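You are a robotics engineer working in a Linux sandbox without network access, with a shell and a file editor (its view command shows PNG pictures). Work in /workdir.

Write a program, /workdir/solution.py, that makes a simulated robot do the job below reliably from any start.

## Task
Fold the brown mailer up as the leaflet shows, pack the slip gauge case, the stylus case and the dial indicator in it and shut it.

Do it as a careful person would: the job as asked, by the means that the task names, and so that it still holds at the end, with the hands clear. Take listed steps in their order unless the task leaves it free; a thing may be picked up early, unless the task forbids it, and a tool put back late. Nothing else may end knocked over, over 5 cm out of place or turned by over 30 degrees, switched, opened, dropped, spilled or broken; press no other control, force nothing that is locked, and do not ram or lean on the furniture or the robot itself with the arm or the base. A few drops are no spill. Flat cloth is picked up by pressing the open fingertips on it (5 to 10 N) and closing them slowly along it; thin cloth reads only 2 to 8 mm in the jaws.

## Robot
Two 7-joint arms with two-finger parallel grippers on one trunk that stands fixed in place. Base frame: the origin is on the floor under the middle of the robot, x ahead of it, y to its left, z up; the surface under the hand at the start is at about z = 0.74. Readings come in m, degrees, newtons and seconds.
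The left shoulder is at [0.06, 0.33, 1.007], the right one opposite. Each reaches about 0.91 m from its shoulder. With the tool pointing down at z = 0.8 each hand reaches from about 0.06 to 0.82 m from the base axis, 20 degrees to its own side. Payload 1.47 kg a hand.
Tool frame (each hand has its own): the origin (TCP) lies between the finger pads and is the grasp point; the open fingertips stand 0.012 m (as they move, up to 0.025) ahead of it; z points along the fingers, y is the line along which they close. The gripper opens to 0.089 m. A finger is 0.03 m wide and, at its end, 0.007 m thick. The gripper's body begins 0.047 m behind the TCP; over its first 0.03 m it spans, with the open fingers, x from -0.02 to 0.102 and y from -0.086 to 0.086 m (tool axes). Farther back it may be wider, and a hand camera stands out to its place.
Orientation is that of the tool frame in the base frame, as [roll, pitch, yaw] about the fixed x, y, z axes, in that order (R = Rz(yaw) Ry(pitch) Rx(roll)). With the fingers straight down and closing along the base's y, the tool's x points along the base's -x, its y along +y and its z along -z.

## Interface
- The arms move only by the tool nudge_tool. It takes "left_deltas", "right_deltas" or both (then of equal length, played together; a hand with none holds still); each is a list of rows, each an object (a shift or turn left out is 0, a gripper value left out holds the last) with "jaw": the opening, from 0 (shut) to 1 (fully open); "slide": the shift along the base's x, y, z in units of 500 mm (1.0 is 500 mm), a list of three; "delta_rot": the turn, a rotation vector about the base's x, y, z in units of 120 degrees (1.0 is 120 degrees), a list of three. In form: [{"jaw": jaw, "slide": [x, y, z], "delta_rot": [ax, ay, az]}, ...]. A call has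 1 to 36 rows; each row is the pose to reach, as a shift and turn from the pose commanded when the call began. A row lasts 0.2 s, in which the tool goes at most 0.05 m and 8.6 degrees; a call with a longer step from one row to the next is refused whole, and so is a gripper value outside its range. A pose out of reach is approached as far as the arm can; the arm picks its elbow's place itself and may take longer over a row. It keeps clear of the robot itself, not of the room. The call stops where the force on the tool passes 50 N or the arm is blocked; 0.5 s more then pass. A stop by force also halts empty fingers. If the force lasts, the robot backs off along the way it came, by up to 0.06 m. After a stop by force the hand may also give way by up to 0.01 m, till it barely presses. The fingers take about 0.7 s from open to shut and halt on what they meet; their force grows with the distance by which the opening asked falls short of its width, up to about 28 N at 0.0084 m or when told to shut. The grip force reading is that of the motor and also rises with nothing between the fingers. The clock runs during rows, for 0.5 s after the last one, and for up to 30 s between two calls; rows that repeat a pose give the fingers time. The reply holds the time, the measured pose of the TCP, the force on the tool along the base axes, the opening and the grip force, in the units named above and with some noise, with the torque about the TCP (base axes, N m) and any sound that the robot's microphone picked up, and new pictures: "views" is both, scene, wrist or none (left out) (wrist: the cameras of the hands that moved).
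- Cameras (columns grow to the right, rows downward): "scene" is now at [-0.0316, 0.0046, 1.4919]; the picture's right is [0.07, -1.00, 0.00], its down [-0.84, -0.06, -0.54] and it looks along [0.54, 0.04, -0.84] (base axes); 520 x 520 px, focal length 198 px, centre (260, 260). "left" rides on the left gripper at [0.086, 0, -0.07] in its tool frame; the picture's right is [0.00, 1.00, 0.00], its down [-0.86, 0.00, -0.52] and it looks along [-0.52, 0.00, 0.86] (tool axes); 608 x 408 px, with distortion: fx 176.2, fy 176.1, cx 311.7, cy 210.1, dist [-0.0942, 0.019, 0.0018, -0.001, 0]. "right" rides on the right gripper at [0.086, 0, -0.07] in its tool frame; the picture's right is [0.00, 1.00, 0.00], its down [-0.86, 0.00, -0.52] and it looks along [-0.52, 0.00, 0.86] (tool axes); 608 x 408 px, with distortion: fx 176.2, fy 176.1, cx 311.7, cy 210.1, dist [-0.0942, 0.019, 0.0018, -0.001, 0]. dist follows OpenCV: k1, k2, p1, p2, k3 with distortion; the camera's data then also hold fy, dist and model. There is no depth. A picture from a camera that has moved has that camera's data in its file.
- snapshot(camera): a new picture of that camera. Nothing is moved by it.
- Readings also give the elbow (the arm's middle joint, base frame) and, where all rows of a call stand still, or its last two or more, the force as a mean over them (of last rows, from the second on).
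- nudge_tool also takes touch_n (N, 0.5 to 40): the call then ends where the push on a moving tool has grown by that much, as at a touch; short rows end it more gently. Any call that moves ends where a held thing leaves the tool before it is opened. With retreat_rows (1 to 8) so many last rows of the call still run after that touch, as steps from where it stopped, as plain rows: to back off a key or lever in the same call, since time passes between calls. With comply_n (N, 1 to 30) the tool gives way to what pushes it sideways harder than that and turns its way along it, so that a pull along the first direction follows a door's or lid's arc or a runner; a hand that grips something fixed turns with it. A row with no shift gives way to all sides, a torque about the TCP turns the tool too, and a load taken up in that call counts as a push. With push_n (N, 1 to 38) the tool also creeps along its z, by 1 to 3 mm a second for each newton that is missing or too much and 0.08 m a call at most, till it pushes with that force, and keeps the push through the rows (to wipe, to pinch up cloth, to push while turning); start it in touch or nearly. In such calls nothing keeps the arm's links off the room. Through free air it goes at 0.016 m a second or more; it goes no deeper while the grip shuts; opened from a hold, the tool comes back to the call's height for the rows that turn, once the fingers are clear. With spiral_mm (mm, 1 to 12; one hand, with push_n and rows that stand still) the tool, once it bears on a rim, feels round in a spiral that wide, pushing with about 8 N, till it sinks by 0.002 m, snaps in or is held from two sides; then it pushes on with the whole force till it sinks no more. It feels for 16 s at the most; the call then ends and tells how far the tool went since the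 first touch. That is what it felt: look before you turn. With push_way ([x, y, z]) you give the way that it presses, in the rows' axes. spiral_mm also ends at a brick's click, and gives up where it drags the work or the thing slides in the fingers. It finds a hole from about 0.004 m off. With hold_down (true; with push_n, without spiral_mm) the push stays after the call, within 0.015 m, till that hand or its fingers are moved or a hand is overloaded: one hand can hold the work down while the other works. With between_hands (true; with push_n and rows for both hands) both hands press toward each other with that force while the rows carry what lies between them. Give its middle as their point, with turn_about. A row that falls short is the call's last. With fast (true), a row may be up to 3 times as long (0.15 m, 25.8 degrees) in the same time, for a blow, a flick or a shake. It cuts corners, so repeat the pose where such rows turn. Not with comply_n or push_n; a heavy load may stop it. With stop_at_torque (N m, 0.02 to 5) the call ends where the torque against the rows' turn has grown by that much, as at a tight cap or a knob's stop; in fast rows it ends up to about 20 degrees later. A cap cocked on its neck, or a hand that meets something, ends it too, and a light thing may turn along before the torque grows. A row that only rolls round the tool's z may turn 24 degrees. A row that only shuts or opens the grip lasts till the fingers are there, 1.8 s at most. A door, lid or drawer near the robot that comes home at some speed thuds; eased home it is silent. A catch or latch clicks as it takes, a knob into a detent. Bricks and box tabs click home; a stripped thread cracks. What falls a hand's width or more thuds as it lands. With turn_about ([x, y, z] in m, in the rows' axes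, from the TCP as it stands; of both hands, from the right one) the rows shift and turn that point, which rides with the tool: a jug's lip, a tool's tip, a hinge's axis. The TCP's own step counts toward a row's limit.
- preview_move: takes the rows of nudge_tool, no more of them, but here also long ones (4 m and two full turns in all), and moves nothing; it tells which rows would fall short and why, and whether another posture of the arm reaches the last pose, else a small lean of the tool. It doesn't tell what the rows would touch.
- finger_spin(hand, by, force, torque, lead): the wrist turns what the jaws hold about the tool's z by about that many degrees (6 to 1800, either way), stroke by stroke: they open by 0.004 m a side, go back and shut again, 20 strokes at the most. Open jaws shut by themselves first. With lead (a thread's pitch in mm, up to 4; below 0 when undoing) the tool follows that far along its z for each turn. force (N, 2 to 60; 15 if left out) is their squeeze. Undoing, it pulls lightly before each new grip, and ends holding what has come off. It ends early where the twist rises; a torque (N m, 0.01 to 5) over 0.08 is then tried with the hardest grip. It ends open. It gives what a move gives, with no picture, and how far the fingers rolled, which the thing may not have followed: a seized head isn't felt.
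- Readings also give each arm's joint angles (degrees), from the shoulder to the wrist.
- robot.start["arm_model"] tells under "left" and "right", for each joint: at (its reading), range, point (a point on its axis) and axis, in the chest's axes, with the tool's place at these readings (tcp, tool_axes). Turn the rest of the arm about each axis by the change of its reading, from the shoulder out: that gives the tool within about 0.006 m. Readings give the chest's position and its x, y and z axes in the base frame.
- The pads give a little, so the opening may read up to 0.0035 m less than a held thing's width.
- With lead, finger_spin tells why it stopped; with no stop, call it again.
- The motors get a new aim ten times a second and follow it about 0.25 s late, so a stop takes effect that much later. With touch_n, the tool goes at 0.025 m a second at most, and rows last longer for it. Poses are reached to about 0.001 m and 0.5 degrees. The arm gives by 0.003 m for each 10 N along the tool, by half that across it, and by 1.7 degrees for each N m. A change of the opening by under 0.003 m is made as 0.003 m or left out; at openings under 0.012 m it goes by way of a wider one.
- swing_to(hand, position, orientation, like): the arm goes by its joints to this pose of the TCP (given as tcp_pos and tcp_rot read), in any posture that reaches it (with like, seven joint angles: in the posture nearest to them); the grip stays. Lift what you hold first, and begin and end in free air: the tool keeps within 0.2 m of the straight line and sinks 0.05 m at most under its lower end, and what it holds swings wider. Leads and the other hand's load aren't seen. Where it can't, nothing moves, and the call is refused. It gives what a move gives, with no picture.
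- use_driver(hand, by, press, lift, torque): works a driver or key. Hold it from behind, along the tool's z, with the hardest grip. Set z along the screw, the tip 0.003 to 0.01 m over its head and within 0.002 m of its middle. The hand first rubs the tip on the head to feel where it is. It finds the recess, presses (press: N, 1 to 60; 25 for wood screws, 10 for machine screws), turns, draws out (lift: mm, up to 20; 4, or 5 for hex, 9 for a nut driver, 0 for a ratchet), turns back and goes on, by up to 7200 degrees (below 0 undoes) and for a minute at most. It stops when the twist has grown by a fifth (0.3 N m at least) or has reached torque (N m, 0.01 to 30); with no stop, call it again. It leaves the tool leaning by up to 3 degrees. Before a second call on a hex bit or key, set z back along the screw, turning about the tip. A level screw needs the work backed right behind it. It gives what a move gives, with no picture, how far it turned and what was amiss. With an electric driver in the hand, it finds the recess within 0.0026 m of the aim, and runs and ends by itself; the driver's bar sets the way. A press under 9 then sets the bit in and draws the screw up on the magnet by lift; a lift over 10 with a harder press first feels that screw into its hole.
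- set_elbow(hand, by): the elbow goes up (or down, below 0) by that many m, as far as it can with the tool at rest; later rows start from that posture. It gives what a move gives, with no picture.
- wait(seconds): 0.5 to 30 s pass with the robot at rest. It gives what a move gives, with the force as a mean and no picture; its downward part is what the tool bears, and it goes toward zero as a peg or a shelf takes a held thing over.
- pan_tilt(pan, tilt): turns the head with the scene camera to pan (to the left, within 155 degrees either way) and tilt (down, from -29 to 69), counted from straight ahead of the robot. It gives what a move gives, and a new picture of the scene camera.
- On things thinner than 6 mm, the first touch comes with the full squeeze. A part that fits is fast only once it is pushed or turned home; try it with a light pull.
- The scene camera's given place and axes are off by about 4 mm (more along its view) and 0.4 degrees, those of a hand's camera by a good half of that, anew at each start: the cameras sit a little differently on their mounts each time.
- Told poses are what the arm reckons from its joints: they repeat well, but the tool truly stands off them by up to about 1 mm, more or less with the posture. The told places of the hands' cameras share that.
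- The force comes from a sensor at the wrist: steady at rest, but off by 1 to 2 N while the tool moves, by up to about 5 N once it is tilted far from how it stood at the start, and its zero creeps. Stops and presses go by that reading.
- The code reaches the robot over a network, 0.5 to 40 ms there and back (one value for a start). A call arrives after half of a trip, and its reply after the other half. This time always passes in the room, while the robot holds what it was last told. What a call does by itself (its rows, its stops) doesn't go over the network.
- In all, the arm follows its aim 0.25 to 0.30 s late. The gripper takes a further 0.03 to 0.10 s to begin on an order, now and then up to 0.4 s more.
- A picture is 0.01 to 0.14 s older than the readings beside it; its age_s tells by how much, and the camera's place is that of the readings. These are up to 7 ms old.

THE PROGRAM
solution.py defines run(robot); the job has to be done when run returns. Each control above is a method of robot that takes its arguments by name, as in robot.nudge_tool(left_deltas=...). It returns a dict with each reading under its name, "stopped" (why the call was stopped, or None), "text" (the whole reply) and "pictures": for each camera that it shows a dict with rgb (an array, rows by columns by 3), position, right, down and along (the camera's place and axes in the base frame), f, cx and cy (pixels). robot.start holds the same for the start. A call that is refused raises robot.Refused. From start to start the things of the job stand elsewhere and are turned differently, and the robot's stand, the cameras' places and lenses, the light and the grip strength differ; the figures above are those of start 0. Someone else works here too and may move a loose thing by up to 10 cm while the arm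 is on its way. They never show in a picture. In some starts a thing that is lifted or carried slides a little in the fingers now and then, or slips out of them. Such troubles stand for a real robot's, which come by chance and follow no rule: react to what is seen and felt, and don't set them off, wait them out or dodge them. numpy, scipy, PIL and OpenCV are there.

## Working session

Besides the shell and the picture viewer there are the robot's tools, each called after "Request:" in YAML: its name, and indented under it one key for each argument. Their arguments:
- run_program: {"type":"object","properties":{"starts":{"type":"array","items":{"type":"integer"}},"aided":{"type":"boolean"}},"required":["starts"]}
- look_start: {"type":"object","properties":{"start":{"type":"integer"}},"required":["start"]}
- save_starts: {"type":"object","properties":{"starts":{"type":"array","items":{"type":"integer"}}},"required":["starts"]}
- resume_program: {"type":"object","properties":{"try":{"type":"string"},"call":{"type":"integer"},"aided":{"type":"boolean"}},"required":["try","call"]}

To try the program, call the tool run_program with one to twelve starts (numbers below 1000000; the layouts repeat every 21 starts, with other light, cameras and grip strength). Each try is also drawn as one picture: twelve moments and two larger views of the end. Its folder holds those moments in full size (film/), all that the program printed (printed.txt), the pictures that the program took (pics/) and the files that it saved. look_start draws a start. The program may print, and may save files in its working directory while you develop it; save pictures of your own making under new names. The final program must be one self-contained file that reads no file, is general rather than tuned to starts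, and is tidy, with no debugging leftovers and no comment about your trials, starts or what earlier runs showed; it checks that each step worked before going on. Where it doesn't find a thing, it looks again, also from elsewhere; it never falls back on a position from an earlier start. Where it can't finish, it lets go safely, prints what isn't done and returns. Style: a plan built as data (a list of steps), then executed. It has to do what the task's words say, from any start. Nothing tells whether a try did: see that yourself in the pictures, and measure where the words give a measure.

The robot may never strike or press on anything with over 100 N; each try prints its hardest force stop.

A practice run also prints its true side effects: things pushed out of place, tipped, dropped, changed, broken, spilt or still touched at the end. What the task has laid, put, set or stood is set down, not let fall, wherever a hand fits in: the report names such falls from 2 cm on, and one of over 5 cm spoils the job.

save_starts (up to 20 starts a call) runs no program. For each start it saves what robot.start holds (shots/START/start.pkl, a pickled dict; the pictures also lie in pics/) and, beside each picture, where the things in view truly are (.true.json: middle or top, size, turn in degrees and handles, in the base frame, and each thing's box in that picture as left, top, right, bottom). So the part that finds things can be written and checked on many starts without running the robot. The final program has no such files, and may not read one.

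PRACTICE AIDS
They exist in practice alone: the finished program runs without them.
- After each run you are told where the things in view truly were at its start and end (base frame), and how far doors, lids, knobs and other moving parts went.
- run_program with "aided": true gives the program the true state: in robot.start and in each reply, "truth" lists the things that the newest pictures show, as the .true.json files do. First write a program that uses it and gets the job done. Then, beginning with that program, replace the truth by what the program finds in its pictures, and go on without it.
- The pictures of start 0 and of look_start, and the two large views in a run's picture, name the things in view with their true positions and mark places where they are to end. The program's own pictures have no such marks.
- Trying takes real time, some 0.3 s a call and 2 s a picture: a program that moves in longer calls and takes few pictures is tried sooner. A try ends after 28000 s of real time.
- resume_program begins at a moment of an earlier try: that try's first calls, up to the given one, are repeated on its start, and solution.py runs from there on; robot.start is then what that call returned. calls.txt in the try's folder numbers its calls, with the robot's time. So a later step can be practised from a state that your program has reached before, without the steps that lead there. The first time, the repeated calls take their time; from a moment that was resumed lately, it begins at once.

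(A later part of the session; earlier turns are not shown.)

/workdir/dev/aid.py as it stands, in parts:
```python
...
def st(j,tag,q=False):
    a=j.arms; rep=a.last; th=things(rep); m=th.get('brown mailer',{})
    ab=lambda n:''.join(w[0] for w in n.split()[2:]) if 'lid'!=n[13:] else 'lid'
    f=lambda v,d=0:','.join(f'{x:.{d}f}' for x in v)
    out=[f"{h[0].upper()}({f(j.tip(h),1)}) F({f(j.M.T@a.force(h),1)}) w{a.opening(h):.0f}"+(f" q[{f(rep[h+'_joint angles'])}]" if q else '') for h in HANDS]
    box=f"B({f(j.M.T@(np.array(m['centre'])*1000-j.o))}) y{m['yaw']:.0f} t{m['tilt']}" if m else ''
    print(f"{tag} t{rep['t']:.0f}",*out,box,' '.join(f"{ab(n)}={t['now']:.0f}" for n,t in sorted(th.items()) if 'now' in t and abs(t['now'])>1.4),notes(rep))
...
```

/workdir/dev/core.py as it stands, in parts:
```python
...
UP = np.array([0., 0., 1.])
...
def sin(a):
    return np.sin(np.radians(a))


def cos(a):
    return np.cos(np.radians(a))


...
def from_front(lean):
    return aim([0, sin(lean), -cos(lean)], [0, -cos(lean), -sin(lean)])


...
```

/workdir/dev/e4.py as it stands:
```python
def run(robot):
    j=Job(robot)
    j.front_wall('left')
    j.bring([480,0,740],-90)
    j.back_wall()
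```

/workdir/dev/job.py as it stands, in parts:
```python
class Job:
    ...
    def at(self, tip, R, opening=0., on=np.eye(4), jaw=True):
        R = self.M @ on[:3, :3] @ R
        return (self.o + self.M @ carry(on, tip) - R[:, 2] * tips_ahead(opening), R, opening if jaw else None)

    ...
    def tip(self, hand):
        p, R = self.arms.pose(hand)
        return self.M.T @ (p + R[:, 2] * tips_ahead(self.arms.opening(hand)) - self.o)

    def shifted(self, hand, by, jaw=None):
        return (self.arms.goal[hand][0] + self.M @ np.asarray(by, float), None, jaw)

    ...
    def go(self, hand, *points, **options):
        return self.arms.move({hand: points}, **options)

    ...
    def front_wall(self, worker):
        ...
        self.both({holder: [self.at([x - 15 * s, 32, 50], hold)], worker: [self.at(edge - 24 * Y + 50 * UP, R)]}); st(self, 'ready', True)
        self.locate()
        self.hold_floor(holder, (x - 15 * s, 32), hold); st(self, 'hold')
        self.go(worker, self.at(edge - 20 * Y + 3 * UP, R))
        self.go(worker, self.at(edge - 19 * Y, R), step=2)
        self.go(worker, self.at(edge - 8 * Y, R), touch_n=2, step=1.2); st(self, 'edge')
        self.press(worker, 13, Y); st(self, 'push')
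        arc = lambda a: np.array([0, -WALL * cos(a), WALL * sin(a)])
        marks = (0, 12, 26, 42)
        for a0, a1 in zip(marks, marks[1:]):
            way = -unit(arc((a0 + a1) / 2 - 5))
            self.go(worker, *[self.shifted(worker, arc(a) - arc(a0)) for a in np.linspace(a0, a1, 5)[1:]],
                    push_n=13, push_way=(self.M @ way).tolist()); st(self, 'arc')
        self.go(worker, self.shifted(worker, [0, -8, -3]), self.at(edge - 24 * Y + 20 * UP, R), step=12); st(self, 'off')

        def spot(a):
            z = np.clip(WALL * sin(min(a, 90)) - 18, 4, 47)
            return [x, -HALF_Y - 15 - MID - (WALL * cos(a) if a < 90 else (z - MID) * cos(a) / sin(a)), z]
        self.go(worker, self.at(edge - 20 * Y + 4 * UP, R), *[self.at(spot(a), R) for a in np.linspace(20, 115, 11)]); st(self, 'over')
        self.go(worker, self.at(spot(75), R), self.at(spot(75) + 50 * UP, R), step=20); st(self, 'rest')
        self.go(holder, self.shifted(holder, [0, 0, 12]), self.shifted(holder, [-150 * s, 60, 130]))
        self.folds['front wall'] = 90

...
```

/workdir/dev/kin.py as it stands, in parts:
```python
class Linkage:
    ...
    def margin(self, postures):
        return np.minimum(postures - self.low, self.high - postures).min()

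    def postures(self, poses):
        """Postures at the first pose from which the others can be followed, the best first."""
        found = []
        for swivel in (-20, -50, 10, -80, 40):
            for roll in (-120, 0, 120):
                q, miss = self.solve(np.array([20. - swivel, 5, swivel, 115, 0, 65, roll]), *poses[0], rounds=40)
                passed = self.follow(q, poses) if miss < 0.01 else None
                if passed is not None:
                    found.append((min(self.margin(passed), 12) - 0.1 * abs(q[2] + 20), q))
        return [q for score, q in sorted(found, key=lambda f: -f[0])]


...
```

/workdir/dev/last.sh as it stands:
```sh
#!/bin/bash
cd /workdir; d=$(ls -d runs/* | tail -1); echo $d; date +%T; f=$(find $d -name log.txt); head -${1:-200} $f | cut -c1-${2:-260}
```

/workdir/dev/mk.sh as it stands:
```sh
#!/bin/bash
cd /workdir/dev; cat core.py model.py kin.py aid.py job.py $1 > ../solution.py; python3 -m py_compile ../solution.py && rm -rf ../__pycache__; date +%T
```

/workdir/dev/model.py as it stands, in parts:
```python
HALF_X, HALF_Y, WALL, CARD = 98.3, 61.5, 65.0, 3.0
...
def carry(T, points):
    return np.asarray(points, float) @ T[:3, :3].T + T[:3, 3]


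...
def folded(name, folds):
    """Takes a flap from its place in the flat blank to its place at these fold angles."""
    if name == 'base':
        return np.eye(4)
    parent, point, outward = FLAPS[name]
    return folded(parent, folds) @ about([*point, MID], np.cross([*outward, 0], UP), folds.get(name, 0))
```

```bash
cd /workdir/dev; python3 - <<'EOF'
s=open('kin.py').read()
s=s.replace("min(self.margin(passed), 12) - 0.1 * abs(q[2] + 20)","min(self.margin(passed), 25) - 0.1 * abs(q[2])")
s=s.replace("for swivel in (-20, -50, 10, -80, 40):","for swivel in (-75, -45, -15, 15, 45, 75):")
s=s.replace("np.array([20. - swivel, 5, swivel, 115, 0, 65, roll])","np.array([20 - 0.8 * swivel, 25, swivel, 105, 0, 65, roll])")
open('kin.py','w').write(s)
EOF
./mk.sh e4.py; python3 mock.py 10 | grep -E "q\[|SHORT|LIMIT|SWING" | sed -E 's/F\([^)]*\)//g' | cut -c1-200 | head -20
```

```text
09:06:34
SWING left [ -56.   52.  103.  127.  -52.   76. -124.] [ -56.3   52.2  102.7  127.4  -52.5   76.5 -124.3] 4.0
ready t8 L(-30.0,-150.6,50.4)  w0 q[-54,54,90,137,-64,64,-118] R(-15.1,32.2,49.8)  w0 q[57,58,-49,72,65,82,-38] B(0,0,1) y-105 t0  
SWING right [-44.  74.  47.  64.  22.  97. -58.] [-44.5  74.3  47.4  63.6  21.6  97.5 -58.3] 4.0
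SWING left [ 30.   6.  -2. 119.   0.  55. -77.] [ 30.    6.4  -1.8 118.8   0.3  54.8 -77. ] 4.0
around t39 L(-100.1,7.3,36.5)  w30 q[30,18,-2,125,1,38,-77] R(279.7,128.3,111.1)  w0 q[-44,74,47,64,22,98,-58] B(-50,58,1) y-105 t0  
tilted t42 L(-35.0,-81.1,32.5)  w0 q[53,8,-7,144,-84,23,34] R(279.7,128.3,111.1)  w0 q[-44,74,47,64,22,98,-58] B(-50,58,1) y-105 t0  
beside t43 L(-35.0,-81.1,32.5)  w0 q[53,8,-7,144,-84,23,34] R(171.7,100.0,80.4)  w36 q[-42,71,48,82,26,82,-58] B(-50,58,1) y-105 t0  
left off t47 L(-90.0,-61.5,136.4)  w30 q[91,-26,-70,147,16,30,-83] R(120.0,82.8,72.8)  w0 q[-41,70,50,90,28,74,-59] B(-50,58,1) y-105 t0  
mid t49 L(-90.0,-61.5,136.4)  w30 q[91,-26,-70,147,16,30,-83] R(120.0,74.5,37.2)  w0 q[-52,68,57,109,22,48,-102] B(-50,58,1) y-105 t0  
over t51 L(-90.0,-61.5,136.4)  w30 q[91,-26,-70,147,16,30,-83] R(120.0,46.6,36.5)  w0 q[-69,77,66,131,14,21,-141] B(-50,58,1) y-105 t0  
```

Request:
run_program:
  starts: [10]
  aided: true

```text
start 10: the program ran to its end; ended at 53 s after 30 calls; force stops 0; side effects: none; picture: runs/012_start10/film.png
truly, at the start (base frame, m): brown mailer middle [0.538, 0.05, 0.741], turned -105.0 degrees; slip gauge case middle [0.395, -0.307, 0.749], turned 161.0 degrees; brown mailer inside top [0.542, 0.049, 0.743], turned -105.0 degrees; stylus case middle [0.561, -0.338, 0.748], turned 43.0 degrees; dial indicator middle [0.404, 0.35, 0.748], turned 21.0 degrees; brown mailer right inner wall middle [0.485, -0.145, 0.741], turned to 0.0 degrees (shut 90.0, open 0.0); brown mailer right wall top middle [0.494, -0.111, 0.741], turned to 0.0 degrees (shut 90.0, open 0.0); brown mailer front wall middle [0.447, 0.075, 0.741], turned to 0.0 degrees (shut 90.0, open 0.0); brown mailer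 left front ear middle [0.48, 0.193, 0.741], turned to -0.0 degrees (shut 90.0, open 0.0); brown mailer right outer wall middle [0.504, -0.076, 0.741], turned to 0.0 degrees (shut 90.0, open 0.0); brown mailer right front ear middle [0.416, -0.044, 0.741], turned to -0.0 degrees (shut 90.0, open 0.0); brown mailer left outer wall middle [0.572, 0.177, 0.741], turned to 0.0 degrees (shut 90.0, open 0.0); brown mailer left wall top middle [0.581, 0.211, 0.741], turned to 0.0 degrees (shut 90.0, open 0.0); brown mailer right back ear middle [0.595, -0.092, 0.741], turned to 0.0 degrees (shut 90.0, open 0.0); brown mailer left inner wall middle [0.59, 0.246, 0.741], turned to 0.0 degrees (shut 90.0, open 0.0); brown mailer back wall middle [0.629, 0.026, 0.741], turned to -0.0 degrees (shut 90.0, open 0.0)
truly, at the end (base frame, m): brown mailer middle [0.544, 0.048, 0.741], turned -105.0 degrees; slip gauge case middle [0.395, -0.307, 0.749], turned 161.0 degrees; brown mailer inside top [0.548, 0.047, 0.743], turned -105.0 degrees; stylus case middle [0.561, -0.338, 0.748], turned 43.0 degrees; dial indicator middle [0.404, 0.35, 0.748], turned 21.0 degrees; brown mailer right inner wall middle [0.491, -0.147, 0.742], turned to -0.0 degrees (shut 90.0, open 0.0); brown mailer right wall top middle [0.5, -0.113, 0.742], turned to 0.0 degrees (shut 90.0, open 0.0); brown mailer right back ear middle [0.601, -0.094, 0.742], turned to 0.0 degrees (shut 90.0, open 0.0); brown mailer right outer wall middle [0.51, -0.078, 0.742], turned to 0.1 degrees (shut 90.0, open 0.0); brown mailer front wall middle [0.454, 0.072, 0.75], turned to 15.2 degrees (shut 90.0, open 0.0); brown mailer left front ear middle [0.487, 0.19, 0.75], turned to 0.0 degrees (shut 90.0, open 0.0);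 brown mailer right lid wing middle [0.696, -0.108, 0.742], turned to 0.2 degrees (shut 90.0, open 0.0); brown mailer right front ear middle [0.423, -0.046, 0.75], turned to 0.0 degrees (shut 90.0, open 0.0); brown mailer left outer wall middle [0.578, 0.175, 0.742], turned to 0.1 degrees (shut 90.0, open 0.0); brown mailer back wall middle [0.635, 0.024, 0.742], turned to 0.0 degrees (shut 90.0, open 0.0); brown mailer left wall top middle [0.587, 0.209, 0.742], turned to -0.1 degrees (shut 90.0, open 0.0)
truly, parts that move: brown mailer right inner wall turns from 90 (shut) to 0 (open) degrees: 0 at the start, 0 to 0 on the way, -0 at the end; brown mailer right wall top turns from 90 (shut) to 0 (open) degrees: 0 at the start, 0 to 0 on the way, 0 at the end; brown mailer front wall turns from 90 (shut) to 0 (open) degrees: 0 at the start, 0 to 40.6 on the way, 15.2 at the end; brown mailer left front ear turns from 90 (shut) to 0 (open) degrees: -0 at the start, -0 to -0 on the way, 0 at the end; brown mailer right outer wall turns from 90 (shut) to 0 (open) degrees: 0 at the start, 0 to 0.4 on the way, 0.1 at the end; brown mailer right front ear turns from 90 (shut) to 0 (open) degrees: -0 at the start, -0 to -0 on the way, 0 at the end; brown mailer left outer wall turns from 90 (shut) to 0 (open) degrees: 0 at the start, 0 to 0.5 on the way, 0.1 at the end; brown mailer left wall top turns from 90 (shut) to 0 (open) degrees: 0 at the start, -0.1 to 0 on the way, -0.1 at the end
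```

```bash
cd /workdir; ./dev/last.sh 60 330
```

```text
runs/012_start10
09:08:46
SWING left [ -56.   52.  103.  127.  -52.   76. -124.] [ -56.6   51.8  102.7  127.4  -52.    76.2 -124.4] 3.5
ready t8 L(-29.9,-149.8,49.6) F(-0.3,0.2,-0.1) w0 q[-54,53,89,137,-63,64,-119] R(-14.2,32.3,50.1) F(0.1,0.1,0.3) w0 q[56,57,-46,73,63,81,-37] B(0,0,1) y-105 t0  
hold t12 L(-29.8,-150.1,50.1) F(-0.2,0.4,-0.1) w0 R(-16.3,33.5,2.4) F(5.6,-5.4,22.9) w0 B(-1,2,1) y-105 t0  
edge t15 L(-29.4,-144.7,0.4) F(0.2,0.1,0.0) w0 R(-16.5,33.7,2.4) F(5.1,-5.2,22.7) w0 B(-1,2,1) y-105 t0  
push t17 L(-29.3,-135.1,0.1) F(-2.0,-11.6,4.8) w0 R(-16.9,37.9,2.6) F(2.8,1.2,22.0) w0 B(-1,6,1) y-105 t0  
arc t18 L(-29.6,-132.6,10.1) F(-1.6,-10.1,-1.6) w0 R(-17.0,39.1,2.6) F(1.3,3.5,20.8) w0 B(-2,8,1) y-105 t0 fw=9 
arc t20 L(-29.7,-126.4,25.4) F(-1.2,-12.3,0.3) w0 R(-17.0,40.1,2.5) F(0.2,4.8,21.0) w0 B(-2,10,1) y-105 t0 fw=22 
arc t21 L(-29.1,-115.2,43.2) F(-2.7,-12.6,5.5) w0 R(-16.5,40.8,2.6) F(0.0,5.7,20.8) w0 B(-1,10,1) y-105 t0 fw=41 
off t22 L(-30.2,-144.7,20.9) F(0.1,0.1,-0.1) w0 R(-16.5,40.8,2.5) F(0.6,5.2,21.3) w0 B(-1,10,1) y-105 t0 fw=15 
over t25 L(-30.1,-56.7,46.4) F(-0.2,0.0,-0.4) w0 R(-16.6,40.7,2.5) F(0.7,5.1,21.4) w0 B(-1,10,1) y-105 t0 fw=15 
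rest t27 L(-30.6,-94.5,94.8) F(0.1,0.3,0.0) w0 R(-16.6,40.7,2.5) F(0.6,5.0,21.3) w0 B(-1,10,1) y-105 t0 fw=15 
SHORT right [ -2.7  -0.8 -16.8] 0.6 [49.9, 46.9, -54.2, 82.9, 55.8, 89.0, -50.2]
SWING right [-44.  74.  47.  64.  22.  97. -58.] [-44.1  74.1  46.7  63.4  22.2  97.8 -58.5] 3.0
SWING left [ 30.   8.  -1. 117.   0.  55. -77.] [ 28.2   7.4   0.1 117.5  -0.2  55.1 -76.6] 2.8000000000000043
around t36 L(-98.0,14.3,36.6) F(0.0,0.7,0.1) w30 q[27,18,1,123,-1,38,-76] R(279.9,128.3,111.1) F(0.6,0.2,0.4) w0 q[-44,74,47,64,22,98,-58] B(-48,64,1) y-105 t0 fw=15 
pinched t37 L(-98.3,13.9,36.0) F(0.2,0.5,0.2) w0 R(279.9,128.3,111.0) F(0.6,0.2,0.3) w0 B(-48,64,1) y-105 t0 fw=15 
tilted t39 L(-35.4,-81.1,32.1) F(-0.0,-0.2,-0.4) w0 q[48,8,-3,144,-85,23,35] R(279.6,128.3,111.2) F(0.5,0.3,0.4) w0 q[-44,74,47,64,22,98,-58] B(-48,64,1) y-105 t0 fw=15 
{'right back ear': array([ 94., 121.,   2.]), 'back wall': array([-24., 155.,   2.])}
beside t41 L(-35.3,-80.6,32.0) F(0.2,-0.1,-0.3) w0 q[48,8,-3,144,-85,23,35] R(171.5,100.5,79.6) F(1.2,0.3,-0.1) w36 q[-42,71,47,82,27,82,-58] B(-48,64,1) y-105 t0 fw=15 
ear t43 L(-35.3,-80.6,32.2) F(0.0,0.0,-0.3) w0 R(119.6,83.4,72.6) F(0.6,0.1,0.4) w0 B(-48,64,1) y-105 t0 fw=15 
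left off t46 L(-90.1,-61.1,136.4) F(-0.4,0.9,-0.2) w30 q[95,-33,-75,148,4,29,-74] R(119.5,83.5,72.5) F(0.9,0.3,0.1) w0 q[-40,69,48,90,29,74,-60] B(-48,64,1) y-105 t0 fw=15 
mid t48 L(-90.0,-61.1,136.5) F(-0.1,0.7,-0.5) w30 q[95,-32,-75,148,4,29,-74] R(119.3,74.3,37.4) F(0.5,0.1,0.5) w0 q[-51,66,56,109,24,48,-103] B(-48,64,1) y-105 t0 fw=15 
over t50 L(-90.2,-61.1,136.5) F(0.0,0.9,-0.5) w30 q[95,-32,-75,148,4,29,-74] R(119.0,46.9,36.8) F(0.7,0.2,0.0) w0 q[-68,76,66,131,16,21,-143] B(-48,64,1) y-105 t0 fw=15 
back t52 L(-90.3,-61.0,136.4) F(0.1,0.9,-0.5) w30 R(119.5,62.3,39.3) F(0.6,-0.1,0.1) w0 B(-48,64,1) y-105 t0 fw=15 
rest t53 L(-90.4,-61.0,136.4) F(-0.1,1.1,-0.7) w30 R(175.9,62.4,59.7) F(0.7,0.2,0.2) w20 B(-48,64,1) y-105 t0 fw=15 
```

```bash
cd /workdir/dev; python3 - <<'EOF'
s=open('job.py').read()
s=s.replace("marks = (0, 12, 26, 42)","marks = (0, 12, 27, 45, 66)")
s=s.replace("""        self.go(worker, self.shifted(worker, [0, -8, -3]), self.at(edge - 24 * Y + 20 * UP, R), step=12); st(self, 'off')
""","""        self.o[:2] += (self.M @ (self.tip(holder) - [x - 15 * s, 32, 0]))[:2]
        self.go(worker, self.shifted(worker, [0, -20, -4]), self.shifted(worker, [0, -42, -6]), step=12); st(self, 'off')
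""")
s=s.replace("z = np.clip(WALL * sin(min(a, 90)) - 18, 4, 47)","z = np.interp(a, (35, 90), (14, 45))")
s=s.replace("""self.go(worker, self.at(edge - 20 * Y + 4 * UP, R), *[self.at(spot(a), R) for a in np.linspace(20, 115, 11)])""","""self.go(worker, self.at(edge - 18 * Y + 14 * UP, R), *[self.at(spot(a), R) for a in np.linspace(35, 117, 9)])""")
s=s.replace("""        self.go(holder, self.shifted(holder, [0, 0, 12]), self.shifted(holder, [-150 * s, 60, 130]))
""","""        self.go(holder, self.shifted(holder, [0, 0, 40]), self.shifted(holder, [-100 * s, 40, 150])); st(self, 'free')
""")
open('job.py','w').write(s)
EOF
./mk.sh e4.py
```

```text
09:09:31
```

Request:
resume_program:
  try: "012_start10"
  call: 1
  aided: true

```text
start 10: the program ran to its end; ended at 57 s after 30 calls; force stops 0; side effects: none; picture: runs/013_start10/film.png
truly, at the start (base frame, m): brown mailer middle [0.538, 0.05, 0.741], turned -105.0 degrees; slip gauge case middle [0.395, -0.307, 0.749], turned 161.0 degrees; brown mailer inside top [0.542, 0.049, 0.743], turned -105.0 degrees; stylus case middle [0.561, -0.338, 0.748], turned 43.0 degrees; dial indicator middle [0.404, 0.35, 0.748], turned 21.0 degrees; brown mailer right inner wall middle [0.485, -0.145, 0.741], turned to 0.0 degrees (shut 90.0, open 0.0); brown mailer right wall top middle [0.494, -0.111, 0.741], turned to 0.0 degrees (shut 90.0, open 0.0); brown mailer front wall middle [0.447, 0.075, 0.741], turned to 0.0 degrees (shut 90.0, open 0.0); brown mailer left front ear middle [0.48, 0.193, 0.741], turned to -0.0 degrees (shut 90.0, open 0.0); brown mailer right outer wall middle [0.504, -0.076, 0.741], turned to 0.0 degrees (shut 90.0, open 0.0); brown mailer right front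 ear middle [0.416, -0.044, 0.741], turned to -0.0 degrees (shut 90.0, open 0.0); brown mailer left outer wall middle [0.572, 0.177, 0.741], turned to 0.0 degrees (shut 90.0, open 0.0); brown mailer left wall top middle [0.581, 0.211, 0.741], turned to 0.0 degrees (shut 90.0, open 0.0); brown mailer right back ear middle [0.595, -0.092, 0.741], turned to 0.0 degrees (shut 90.0, open 0.0); brown mailer left inner wall middle [0.59, 0.246, 0.741], turned to 0.0 degrees (shut 90.0, open 0.0); brown mailer back wall middle [0.629, 0.026, 0.741], turned to -0.0 degrees (shut 90.0, open 0.0)
truly, at the end (base frame, m): brown mailer middle [0.544, 0.049, 0.742], turned -105.0 degrees; slip gauge case middle [0.395, -0.307, 0.749], turned 161.0 degrees; brown mailer inside top [0.547, 0.048, 0.743], turned -105.0 degrees; stylus case middle [0.561, -0.338, 0.748], turned 43.0 degrees; dial indicator middle [0.404, 0.35, 0.748], turned 21.0 degrees; brown mailer right inner wall middle [0.491, -0.146, 0.742], turned to -0.0 degrees (shut 90.0, open 0.0); brown mailer right wall top middle [0.5, -0.112, 0.742], turned to -0.0 degrees (shut 90.0, open 0.0); brown mailer right back ear middle [0.601, -0.093, 0.742], turned to 0.0 degrees (shut 90.0, open 0.0); brown mailer right outer wall middle [0.51, -0.077, 0.742], turned to 0.1 degrees (shut 90.0, open 0.0); brown mailer front wall middle [0.461, 0.071, 0.763], turned to 42.4 degrees (shut 90.0, open 0.0); brown mailer left front ear middle [0.494, 0.189, 0.763], turned to 0.0 degrees (shut 90.0, open 0.0); brown mailer right lid wing middle [0.696, -0.107, 0.742], turned to 0.1 degrees (shut 90.0, open 0.0); brown mailer right front ear middle [0.43, -0.047, 0.762], turned to 0.0 degrees (shut 90.0, open 0.0); brown mailer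 left outer wall middle [0.578, 0.176, 0.742], turned to 0.0 degrees (shut 90.0, open 0.0); brown mailer back wall middle [0.635, 0.025, 0.742], turned to -0.2 degrees (shut 90.0, open 0.0); brown mailer left wall top middle [0.587, 0.21, 0.742], turned to -0.0 degrees (shut 90.0, open 0.0)
truly, parts that move: brown mailer right inner wall turns from 90 (shut) to 0 (open) degrees: 0 at the start, 0 to 0 on the way, -0 at the end; brown mailer right wall top turns from 90 (shut) to 0 (open) degrees: 0 at the start, 0 to 0 on the way, -0 at the end; brown mailer front wall turns from 90 (shut) to 0 (open) degrees: 0 at the start, 0 to 115.2 on the way, 42.4 at the end; brown mailer left front ear turns from 90 (shut) to 0 (open) degrees: -0 at the start, -0 to -0 on the way, 0 at the end; brown mailer right outer wall turns from 90 (shut) to 0 (open) degrees: 0 at the start, 0 to 0.2 on the way, 0.1 at the end; brown mailer right front ear turns from 90 (shut) to 0 (open) degrees: -0 at the start, -0 to -0 on the way, 0 at the end; brown mailer left outer wall turns from 90 (shut) to 0 (open) degrees: 0 at the start, 0 to 0 on the way, 0 at the end; brown mailer left wall top turns from 90 (shut) to 0 (open) degrees: 0 at the start, 0 to 0 on the way, -0 at the end
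```

```bash
cd /workdir; ./dev/last.sh 60 330
```

```text
runs/013_start10
09:11:57
ready t8 L(-30.2,-150.2,50.1) F(-0.1,0.2,0.0) w0 q[-54,53,90,137,-63,64,-119] R(-14.3,32.5,49.6) F(0.2,0.1,0.4) w0 q[56,57,-47,72,63,81,-37] B(0,0,1) y-105 t0  
hold t12 L(-30.0,-150.5,50.5) F(-0.1,0.2,0.0) w0 R(-16.4,33.3,2.5) F(4.9,-4.6,21.5) w0 B(-1,1,1) y-105 t0  
edge t16 L(-30.0,-140.4,1.3) F(-0.0,0.1,-0.3) w0 R(-16.5,33.4,2.5) F(5.0,-4.6,21.7) w0 B(-1,1,1) y-105 t0  
push t18 L(-29.2,-136.0,0.2) F(-2.3,-12.1,4.8) w0 R(-16.5,37.2,2.5) F(2.2,1.5,20.4) w0 B(-1,5,1) y-105 t0  
arc t19 L(-29.7,-133.3,10.3) F(-1.6,-11.0,-1.5) w0 R(-16.4,39.0,2.5) F(1.5,3.1,21.3) w0 B(-2,7,1) y-105 t0 fw=9 
arc t21 L(-30.0,-127.0,27.1) F(-1.9,-13.9,1.2) w0 R(-16.6,40.3,2.5) F(0.5,5.4,20.5) w0 B(-1,8,1) y-105 t0 fw=24 
arc t22 L(-29.9,-113.3,46.9) F(-2.8,-11.1,5.3) w0 R(-16.5,40.6,2.6) F(0.6,6.5,21.4) w0 B(-1,9,1) y-105 t0 fw=46 
arc t23 L(-29.3,-89.8,62.2) F(-2.2,-5.9,6.5) w0 R(-16.5,40.6,2.5) F(0.6,6.2,21.5) w0 B(-1,9,1) y-105 t0 fw=70 
off t25 L(-28.5,-139.0,54.3) F(-0.1,0.4,0.0) w0 R(-15.0,32.0,2.5) F(1.0,6.0,21.8) w0 B(0,1,1) y-105 t0 fw=32 
over t28 L(-29.6,-58.3,43.3) F(-0.6,-4.0,-0.3) w0 R(-15.0,31.8,2.5) F(2.0,4.3,22.6) w0 B(0,1,1) y-105 t0 fw=115 
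rest t29 L(-30.6,-94.4,86.9) F(0.1,0.3,-0.1) w0 R(-15.0,31.8,2.5) F(1.6,4.5,22.4) w0 B(0,1,1) y-105 t0 fw=56 
SHORT right [ -1.6  -0.9 -17. ] 0.7 [52.6, 46.4, -52.9, 79.0, 56.1, 89.5, -43.6]
free t31 L(-30.2,-94.4,86.4) F(0.1,0.1,0.0) w0 R(86.6,63.4,135.4) F(0.2,0.3,0.5) w0 B(1,-2,2) y-105 t0 fw=56 
SWING right [-44.  74.  47.  64.  22.  97. -58.] [-44.1  73.9  46.4  63.6  22.6  97.6 -58.9] 3.0
SWING left [ 30.   7.  -2. 118.   0.  55. -77.] [ 27.8   7.5   0.4 117.4  -0.3  55.2 -76.7] 2.700000000000003
around t38 L(-99.1,13.3,36.1) F(-0.4,0.2,-0.2) w30 q[27,18,1,124,-0,38,-77] R(279.7,128.2,110.9) F(0.7,0.3,0.3) w0 q[-44,74,46,64,23,98,-59] B(-49,64,2) y-105 t0 fw=42 
pinched t39 L(-99.2,13.2,35.8) F(0.2,-0.1,-0.1) w0 R(279.7,128.2,110.9) F(0.7,0.2,0.3) w0 B(-49,64,2) y-105 t0 fw=42 
tilted t41 L(-36.0,-81.4,32.4) F(-0.1,-0.3,-0.3) w0 q[48,8,-2,144,-85,23,35] R(279.5,128.3,110.9) F(0.5,0.1,0.3) w0 q[-44,74,46,64,23,98,-59] B(-49,64,2) y-105 t0 fw=42 
{'right back ear': array([ 93., 121.,   2.]), 'back wall': array([-25., 155.,   2.])}
beside t43 L(-35.6,-81.6,32.3) F(0.1,-0.1,-0.3) w0 q[48,8,-2,144,-85,23,35] R(173.1,100.4,81.3) F(0.7,0.6,0.4) w36 q[-41,70,47,82,27,83,-58] B(-49,64,2) y-105 t0 fw=42 
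ear t46 L(-35.6,-81.5,32.2) F(0.2,-0.0,-0.4) w0 R(118.1,82.7,72.5) F(0.7,-0.0,0.4) w0 B(-49,64,2) y-105 t0 fw=42 
left off t50 L(-89.7,-61.9,135.6) F(0.4,1.2,-0.7) w30 q[95,-33,-75,148,3,29,-74] R(118.2,82.7,72.5) F(0.7,0.2,0.5) w0 q[-40,69,48,90,30,74,-60] B(-49,64,2) y-105 t0 fw=42 
mid t52 L(-89.8,-61.4,135.8) F(0.1,1.0,-0.4) w30 q[95,-33,-75,148,3,29,-74] R(120.2,73.9,36.7) F(0.9,0.3,0.4) w0 q[-51,67,57,109,23,48,-102] B(-49,64,2) y-105 t0 fw=42 
over t54 L(-90.1,-61.5,136.0) F(0.2,1.0,-0.2) w30 q[95,-33,-75,148,3,29,-74] R(119.7,46.6,35.8) F(0.4,-0.1,0.0) w0 q[-68,76,66,131,14,21,-141] B(-49,64,2) y-105 t0 fw=42 
back t55 L(-90.1,-61.5,136.0) F(0.2,0.9,-0.3) w30 R(120.5,61.7,38.6) F(1.0,0.2,0.1) w0 B(-49,64,2) y-105 t0 fw=42 
rest t57 L(-90.1,-61.6,136.0) F(0.3,0.9,-0.5) w30 R(177.2,61.9,59.5) F(0.6,-0.0,0.3) w20 B(-49,64,2) y-105 t0 fw=42 
```

```bash
cd /workdir/dev; sed -n 9,16p ../runs/013_start10/calls.txt; cat > e5.py <<'EOF'
def run(robot):
    j=Job(robot); a=j.arms
    def wait(s):
        a.last=robot.wait(seconds=s)
    def spot(ang,r=48):
        lean=float(np.interp(ang,(100,150),(0,22)))
        R=from_front(lean)
        c=carry(folded('front wall',{'front wall':ang}),[0,-HALF_Y-r,0])
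        return j.at(np.array([-30,c[1],c[2]])+R[:,0]*15,R)
    def out(ang,to):
        j.go('left',*[spot(x) for x in np.linspace(ang,100,4)],j.at([-30,-HALF_Y-15-65*cos(to),40],from_front(0)))
    st(j,'at115'); wait(3); st(j,'3s'); wait(10); st(j,'13s')
    j.go('left',j.at([-30,-125,40],from_front(0)),step=20); st(j,'rest'); wait(5); st(j,'rest5')
    for top in (135,155,170,179):
        j.go('left',*[spot(x) for x in np.linspace(90,top,8)]); st(j,f'to{top}')
        out(top,55); st(j,'rest')
    wait(10); st(j,'rest10')
    for back in (90,):
        pass
EOF
./mk.sh e5.py
```

```text
9 17.9 s nudge_tool
10 19.3 s nudge_tool
11 20.7 s nudge_tool
12 22.0 s nudge_tool
13 23.4 s nudge_tool
14 24.8 s nudge_tool
15 27.6 s nudge_tool
16 29.2 s nudge_tool
09:12:35
```

Request:
resume_program:
  try: "013_start10"
  call: 15
  aided: true

```text
start 10: the program ran to its end; ended at 75 s after 13 calls; force stops 1, the hardest at 70 N; side effects: gauge mailer is still touched; gauge mailer front is still touched; picture: runs/014_start10/film.png
truly, at the start (base frame, m): brown mailer middle [0.538, 0.05, 0.741], turned -105.0 degrees; slip gauge case middle [0.395, -0.307, 0.749], turned 161.0 degrees; brown mailer inside top [0.542, 0.049, 0.743], turned -105.0 degrees; stylus case middle [0.561, -0.338, 0.748], turned 43.0 degrees; dial indicator middle [0.404, 0.35, 0.748], turned 21.0 degrees; brown mailer right inner wall middle [0.485, -0.145, 0.741], turned to 0.0 degrees (shut 90.0, open 0.0); brown mailer right wall top middle [0.494, -0.111, 0.741], turned to 0.0 degrees (shut 90.0, open 0.0); brown mailer front wall middle [0.447, 0.075, 0.741], turned to 0.0 degrees (shut 90.0, open 0.0); brown mailer left front ear middle [0.48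, 0.193, 0.741], turned to -0.0 degrees (shut 90.0, open 0.0); brown mailer right outer wall middle [0.504, -0.076, 0.741], turned to 0.0 degrees (shut 90.0, open 0.0); brown mailer right front ear middle [0.416, -0.044, 0.741], turned to -0.0 degrees (shut 90.0, open 0.0); brown mailer left outer wall middle [0.572, 0.177, 0.741], turned to 0.0 degrees (shut 90.0, open 0.0); brown mailer left wall top middle [0.581, 0.211, 0.741], turned to 0.0 degrees (shut 90.0, open 0.0); brown mailer right back ear middle [0.595, -0.092, 0.741], turned to 0.0 degrees (shut 90.0, open 0.0); brown mailer left inner wall middle [0.59, 0.246, 0.741], turned to 0.0 degrees (shut 90.0, open 0.0); brown mailer back wall middle [0.629, 0.026, 0.741], turned to -0.0 degrees (shut 90.0, open 0.0)
truly, at the end (base frame, m): brown mailer middle [0.549, 0.049, 0.741], turned -105.0 degrees; slip gauge case middle [0.395, -0.307, 0.749], turned 161.0 degrees; brown mailer inside top [0.553, 0.048, 0.743], turned -105.0 degrees; stylus case middle [0.561, -0.338, 0.748], turned 43.0 degrees; dial indicator middle [0.404, 0.35, 0.748], turned 21.0 degrees; brown mailer front wall middle [0.518, 0.057, 0.754], turned to 157.4 degrees (shut 90.0, open 0.0); brown mailer back wall middle [0.64, 0.024, 0.741], turned to 0.0 degrees (shut 90.0, open 0.0); brown mailer left front ear middle [0.535, 0.161, 0.777], turned to -68.0 degrees (shut 90.0, open 0.0); brown mailer left outer wall middle [0.583, 0.175, 0.742], turned to 0.6 degrees (shut 90.0, open 0.0); brown mailer left back ear middle [0.67, 0.143, 0.742], turned to 0.1 degrees (shut 90.0, open 0.0); brown mailer right front ear middle [0.48, -0.042, 0.777], turned to -68.0 degrees (shut 90.0, open 0.0); brown mailer right back ear middle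 [0.607, -0.094, 0.742], turned to 0.1 degrees (shut 90.0, open 0.0); brown mailer right outer wall middle [0.515, -0.078, 0.742], turned to 0.1 degrees (shut 90.0, open 0.0); brown mailer left wall top middle [0.592, 0.21, 0.742], turned to -0.0 degrees (shut 90.0, open 0.0); brown mailer lid middle [0.729, 0.0, 0.741], turned to -0.0 degrees (shut 90.0, open 0.0); brown mailer left inner wall middle [0.601, 0.244, 0.743], turned to -0.0 degrees (shut 90.0, open 0.0)
truly, parts that move: brown mailer right inner wall turns from 90 (shut) to 0 (open) degrees: 0 at the start, 0 to 0 on the way, 0 at the end; brown mailer right wall top turns from 90 (shut) to 0 (open) degrees: 0 at the start, 0 to 0 on the way, 0 at the end; brown mailer front wall turns from 90 (shut) to 0 (open) degrees: 0 at the start, 0 to 160.5 on the way, 157.4 at the end; brown mailer left front ear turns from 90 (shut) to 0 (open) degrees: -0 at the start, -75.3 to -0 on the way, -68 at the end; brown mailer right outer wall turns from 90 (shut) to 0 (open) degrees: 0 at the start, 0 to 0.2 on the way, 0.1 at the end; brown mailer right front ear turns from 90 (shut) to 0 (open) degrees: -0 at the start, -75.3 to -0 on the way, -68 at the end; brown mailer left outer wall turns from 90 (shut) to 0 (open) degrees: 0 at the start, 0 to 0.6 on the way, 0.6 at the end; brown mailer left wall top turns from 90 (shut) to 0 (open) degrees: 0 at the start, 0 to 0 on the way, -0 at the end
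```

```bash
cd /workdir; ./dev/last.sh 60 330
```

```text
runs/014_start10
09:16:12
at115 t28 L(-29.8,-58.4,43.5) F(-0.6,-4.0,-0.3) w0 R(-15.3,31.7,2.7) F(2.0,4.3,22.6) w0 B(0,0,1) y-105 t0 fw=115 
3s t31 L(-29.7,-58.1,43.5) F(-0.6,-3.7,-0.4) w0 R(-15.3,31.7,2.7) F(1.9,4.4,22.6) w0 B(0,0,1) y-105 t0 fw=116 
13s t42 L(-29.7,-58.0,43.6) F(-0.6,-3.4,-0.2) w0 R(-15.4,31.7,2.7) F(2.0,4.3,22.6) w0 B(0,0,1) y-105 t0 fw=116 
rest t43 L(-30.5,-123.2,41.5) F(-0.3,0.4,0.0) w0 R(-15.4,31.7,2.7) F(2.2,4.0,22.7) w0 B(0,0,1) y-105 t0 fw=68 
rest5 t49 L(-30.3,-122.9,41.7) F(-0.3,0.4,-0.2) w0 R(-15.5,31.5,2.7) F(2.0,4.1,22.7) w0 B(0,-1,1) y-105 t0 fw=68 
to135 t51 L(-29.9,-42.9,34.0) F(1.2,-1.7,1.8) w0 R(-15.5,31.5,2.7) F(1.9,4.0,22.4) w0 B(0,-1,1) y-105 t0 fw=134 
rest t53 L(-29.6,-114.1,40.2) F(-0.0,0.1,0.0) w0 R(-15.5,31.4,2.7) F(2.2,4.0,22.6) w0 B(0,-1,1) y-105 t0 fw=72 
to155 t55 L(-29.3,-34.9,24.6) F(-4.1,-11.3,15.1) w0 R(-15.5,31.5,2.7) F(1.6,4.5,22.1) w0 B(0,-1,1) y-105 t0 fw=146 lfe=-21 rfe=-21 
rest t57 L(-29.6,-113.1,39.7) F(-0.4,0.5,0.0) w0 R(-15.5,31.4,2.7) F(2.2,3.9,22.5) w0 B(0,-1,1) y-105 t0 fw=78 lfe=-9 rfe=-9 
SHORT left [-3.   0.4 12.1] 1.4 [-40.5, 49.5, 69.8, 129.1, -93.8, 42.9, -102.5]
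to170 t59 L(-29.6,-30.9,18.0) F(-6.0,-13.4,23.3) w0 R(-15.4,31.4,2.7) F(1.6,4.6,22.2) w0 B(0,-1,1) y-105 t0 fw=154 lfe=-50 rfe=-50 
SHORT left [  2.6   0.  -12.1] 1.1 [-43.7, 51.3, 78.3, 127.5, -61.4, 60.3, -123.6]
rest t61 L(-30.7,-111.8,27.9) F(-0.2,0.1,0.0) w0 R(-15.6,31.4,2.7) F(2.5,3.3,23.6) w0 B(0,-1,1) y-105 t0 fw=84 lfe=-34 rfe=-34 
SHORT left [-1.6 -0.4 16.1] 0.4 [-39.0, 49.7, 68.7, 127.6, -90.9, 43.1, -105.3]
to179 t63 L(-29.2,-29.0,14.3) F(-9.5,-16.5,37.7) w0 R(-15.5,31.3,2.7) F(1.4,4.9,21.7) w0 B(0,-1,1) y-105 t0 fw=160 lfe=-75 rfe=-75 
STOPPED stopped in row 2 (left hand): the force on the tool passed its limit at 70 N (the readings are from after the stop); the commanded pose is now the measured one
rest t64 L(-28.9,-27.2,16.4) F(-1.0,-1.3,6.0) w0 R(-15.6,32.8,3.9) F(0.6,-0.0,3.8) w0 B(-1,2,1) y-105 t0 fw=157 lfe=-68 rfe=-68 
rest10 t75 L(-28.9,-27.1,16.3) F(-0.9,-1.5,6.1) w0 R(-15.6,32.9,3.5) F(0.8,0.1,3.9) w0 B(-1,2,1) y-105 t0 fw=157 lfe=-68 rfe=-68 
```

```bash
cd /workdir/dev; python3 - <<'EOF'
s=open('e5.py').read()
a=s.index("    st(j,'at115')")
s=s[:a]+'''    j.go('left',*[spot(x) for x in np.linspace(115,139,4)]); st(j,'to138'); out(139,55); st(j,'rest')
    for k in range(2):
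        j.go('left',*[spot(x) for x in np.linspace(90,139,5)]); st(j,'again'); out(139,55); st(j,'rest')
    for d in (5,12,30):
        j.go('left',*[spot(x) for x in np.linspace(90,139,5)]); wait(d); st(j,f'dwell{d}'); out(139,60); st(j,'rest')
    wait(20); st(j,'rest20')
    j.go('left',j.at([-30,-130,90],from_front(0)),j.at([-60,-35,90],from_front(0)),j.at([-60,-35,45],from_front(0)))
    for y in (-58,-68,-80):
        j.go('left',j.at([-60,y,40],from_front(0)),step=10); st(j,'open'); j.go('left',j.at([-60,-38,40],from_front(0)),step=20); st(j,'rest')
'''
open('e5.py','w').write(s)
EOF
./mk.sh e5.py
```

```text
09:17:07
```

Request:
resume_program:
  try: "013_start10"
  call: 15
  aided: true

```text
start 10: the program ran to its end; ended at 126 s after 23 calls; force stops 0; side effects: gauge mailer is still touched; picture: runs/015_start10/film.png
truly, at the start (base frame, m): brown mailer middle [0.538, 0.05, 0.741], turned -105.0 degrees; slip gauge case middle [0.395, -0.307, 0.749], turned 161.0 degrees; brown mailer inside top [0.542, 0.049, 0.743], turned -105.0 degrees; stylus case middle [0.561, -0.338, 0.748], turned 43.0 degrees; dial indicator middle [0.404, 0.35, 0.748], turned 21.0 degrees; brown mailer right inner wall middle [0.485, -0.145, 0.741], turned to 0.0 degrees (shut 90.0, open 0.0); brown mailer right wall top middle [0.494, -0.111, 0.741], turned to 0.0 degrees (shut 90.0, open 0.0); brown mailer front wall middle [0.447, 0.075, 0.741], turned to 0.0 degrees (shut 90.0, open 0.0); brown mailer left front ear middle [0.48, 0.193, 0.741], turned to -0.0 degrees (shut 90.0, open 0.0); brown mailer right outer wall middle [0.504, -0.076, 0.741], turned to 0.0 degrees (shut 90.0, open 0.0); brown mailer right front ear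 middle [0.416, -0.044, 0.741], turned to -0.0 degrees (shut 90.0, open 0.0); brown mailer left outer wall middle [0.572, 0.177, 0.741], turned to 0.0 degrees (shut 90.0, open 0.0); brown mailer left wall top middle [0.581, 0.211, 0.741], turned to 0.0 degrees (shut 90.0, open 0.0); brown mailer right back ear middle [0.595, -0.092, 0.741], turned to 0.0 degrees (shut 90.0, open 0.0); brown mailer left inner wall middle [0.59, 0.246, 0.741], turned to 0.0 degrees (shut 90.0, open 0.0); brown mailer back wall middle [0.629, 0.026, 0.741], turned to -0.0 degrees (shut 90.0, open 0.0)
truly, at the end (base frame, m): brown mailer middle [0.546, 0.05, 0.741], turned -105.0 degrees; slip gauge case middle [0.395, -0.307, 0.749], turned 161.0 degrees; brown mailer inside top [0.55, 0.048, 0.743], turned -105.0 degrees; stylus case middle [0.561, -0.338, 0.748], turned 43.0 degrees; dial indicator middle [0.404, 0.35, 0.748], turned 21.0 degrees; brown mailer back wall middle [0.637, 0.025, 0.742], turned to 0.0 degrees (shut 90.0, open 0.0); brown mailer front wall middle [0.474, 0.069, 0.771], turned to 65.4 degrees (shut 90.0, open 0.0); brown mailer left front ear middle [0.506, 0.187, 0.77], turned to -0.9 degrees (shut 90.0, open 0.0); brown mailer left outer wall middle [0.58, 0.176, 0.742], turned to 0.0 degrees (shut 90.0, open 0.0); brown mailer left back ear middle [0.667, 0.144, 0.742], turned to 0.0 degrees (shut 90.0, open 0.0); brown mailer left wall top middle [0.589, 0.211, 0.742], turned to -0.0 degrees (shut 90.0, open 0.0); brown mailer right back ear middle [0.604, -0.093, 0.742], turned to 0.0 degrees (shut 90.0, open 0.0); brown mailer right outer wall middle [0.512, -0.077, 0.742], turned to 0.0 degrees (shut 90.0, open 0.0); brown mailer lid middle [0.726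, 0.001, 0.742], turned to -0.0 degrees (shut 90.0, open 0.0); brown mailer left inner wall middle [0.599, 0.245, 0.742], turned to -0.0 degrees (shut 90.0, open 0.0); brown mailer right front ear middle [0.442, -0.049, 0.77], turned to -0.9 degrees (shut 90.0, open 0.0)
truly, parts that move: brown mailer right inner wall turns from 90 (shut) to 0 (open) degrees: 0 at the start, 0 to 0 on the way, 0 at the end; brown mailer right wall top turns from 90 (shut) to 0 (open) degrees: 0 at the start, 0 to 0 on the way, 0 at the end; brown mailer front wall turns from 90 (shut) to 0 (open) degrees: 0 at the start, 0 to 137.2 on the way, 65.4 at the end; brown mailer left front ear turns from 90 (shut) to 0 (open) degrees: -0 at the start, -4.9 to -0 on the way, -0.9 at the end; brown mailer right outer wall turns from 90 (shut) to 0 (open) degrees: 0 at the start, 0 to 0.2 on the way, 0 at the end; brown mailer right front ear turns from 90 (shut) to 0 (open) degrees: -0 at the start, -4.9 to -0 on the way, -0.9 at the end; brown mailer left outer wall turns from 90 (shut) to 0 (open) degrees: 0 at the start, 0 to 0 on the way, 0 at the end; brown mailer left wall top turns from 90 (shut) to 0 (open) degrees: 0 at the start, 0 to 0 on the way, -0 at the end
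```

```bash
cd /workdir; ./dev/last.sh 60 330 | sed -E 's/ R\(.*t0 / /'
```

```text
runs/015_start10
09:20:52
to138 t29 L(-29.7,-38.7,33.1) F(-1.1,-4.3,4.5) w0 fw=137 lfe=-4 rfe=-4 
rest t31 L(-30.2,-111.9,41.5) F(0.4,-0.6,-0.3) w0 fw=70 
again t32 L(-30.4,-40.8,31.8) F(-0.7,-4.0,5.1) w0 fw=137 lfe=-4 rfe=-4 
rest t34 L(-30.0,-113.4,40.0) F(0.5,-0.2,0.2) w0 fw=73 
again t36 L(-29.8,-40.8,31.7) F(-0.7,-4.0,4.9) w0 fw=137 lfe=-3 rfe=-3 
rest t38 L(-30.3,-114.2,39.8) F(-0.1,-0.1,-0.1) w0 fw=75 
dwell5 t45 L(-30.3,-41.0,31.4) F(-0.9,-3.7,3.7) w0 fw=137 lfe=-5 rfe=-5 
rest t46 L(-30.5,-109.1,40.4) F(-0.1,0.1,-0.2) w0 fw=81 
dwell12 t61 L(-30.0,-41.0,31.5) F(-0.5,-3.6,4.0) w0 fw=137 lfe=-5 rfe=-5 
rest t62 L(-30.2,-108.9,40.0) F(-0.3,0.3,-0.4) w0 fw=82 
dwell30 t94 L(-30.2,-40.6,31.2) F(-0.6,-3.8,4.4) w0 fw=137 lfe=-5 rfe=-5 
rest t96 L(-30.4,-108.3,40.1) F(-0.1,0.1,-0.2) w0 fw=82 
rest20 t117 L(-30.2,-108.2,40.1) F(-0.1,0.2,-0.2) w0 fw=82 
open t120 L(-59.8,-57.3,40.4) F(-0.1,0.4,0.4) w0 fw=73 
rest t121 L(-60.2,-38.3,39.7) F(0.0,-0.1,0.0) w0 fw=72 
open t122 L(-60.1,-67.9,39.9) F(0.1,0.5,0.3) w0 fw=59 
rest t123 L(-60.4,-37.5,39.5) F(0.1,0.2,0.3) w0 fw=65 
open t125 L(-60.0,-79.9,39.9) F(0.1,0.8,0.8) w0 fw=48 
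rest t126 L(-60.6,-38.0,39.3) F(0.3,-0.0,-0.2) w0 fw=65 
```

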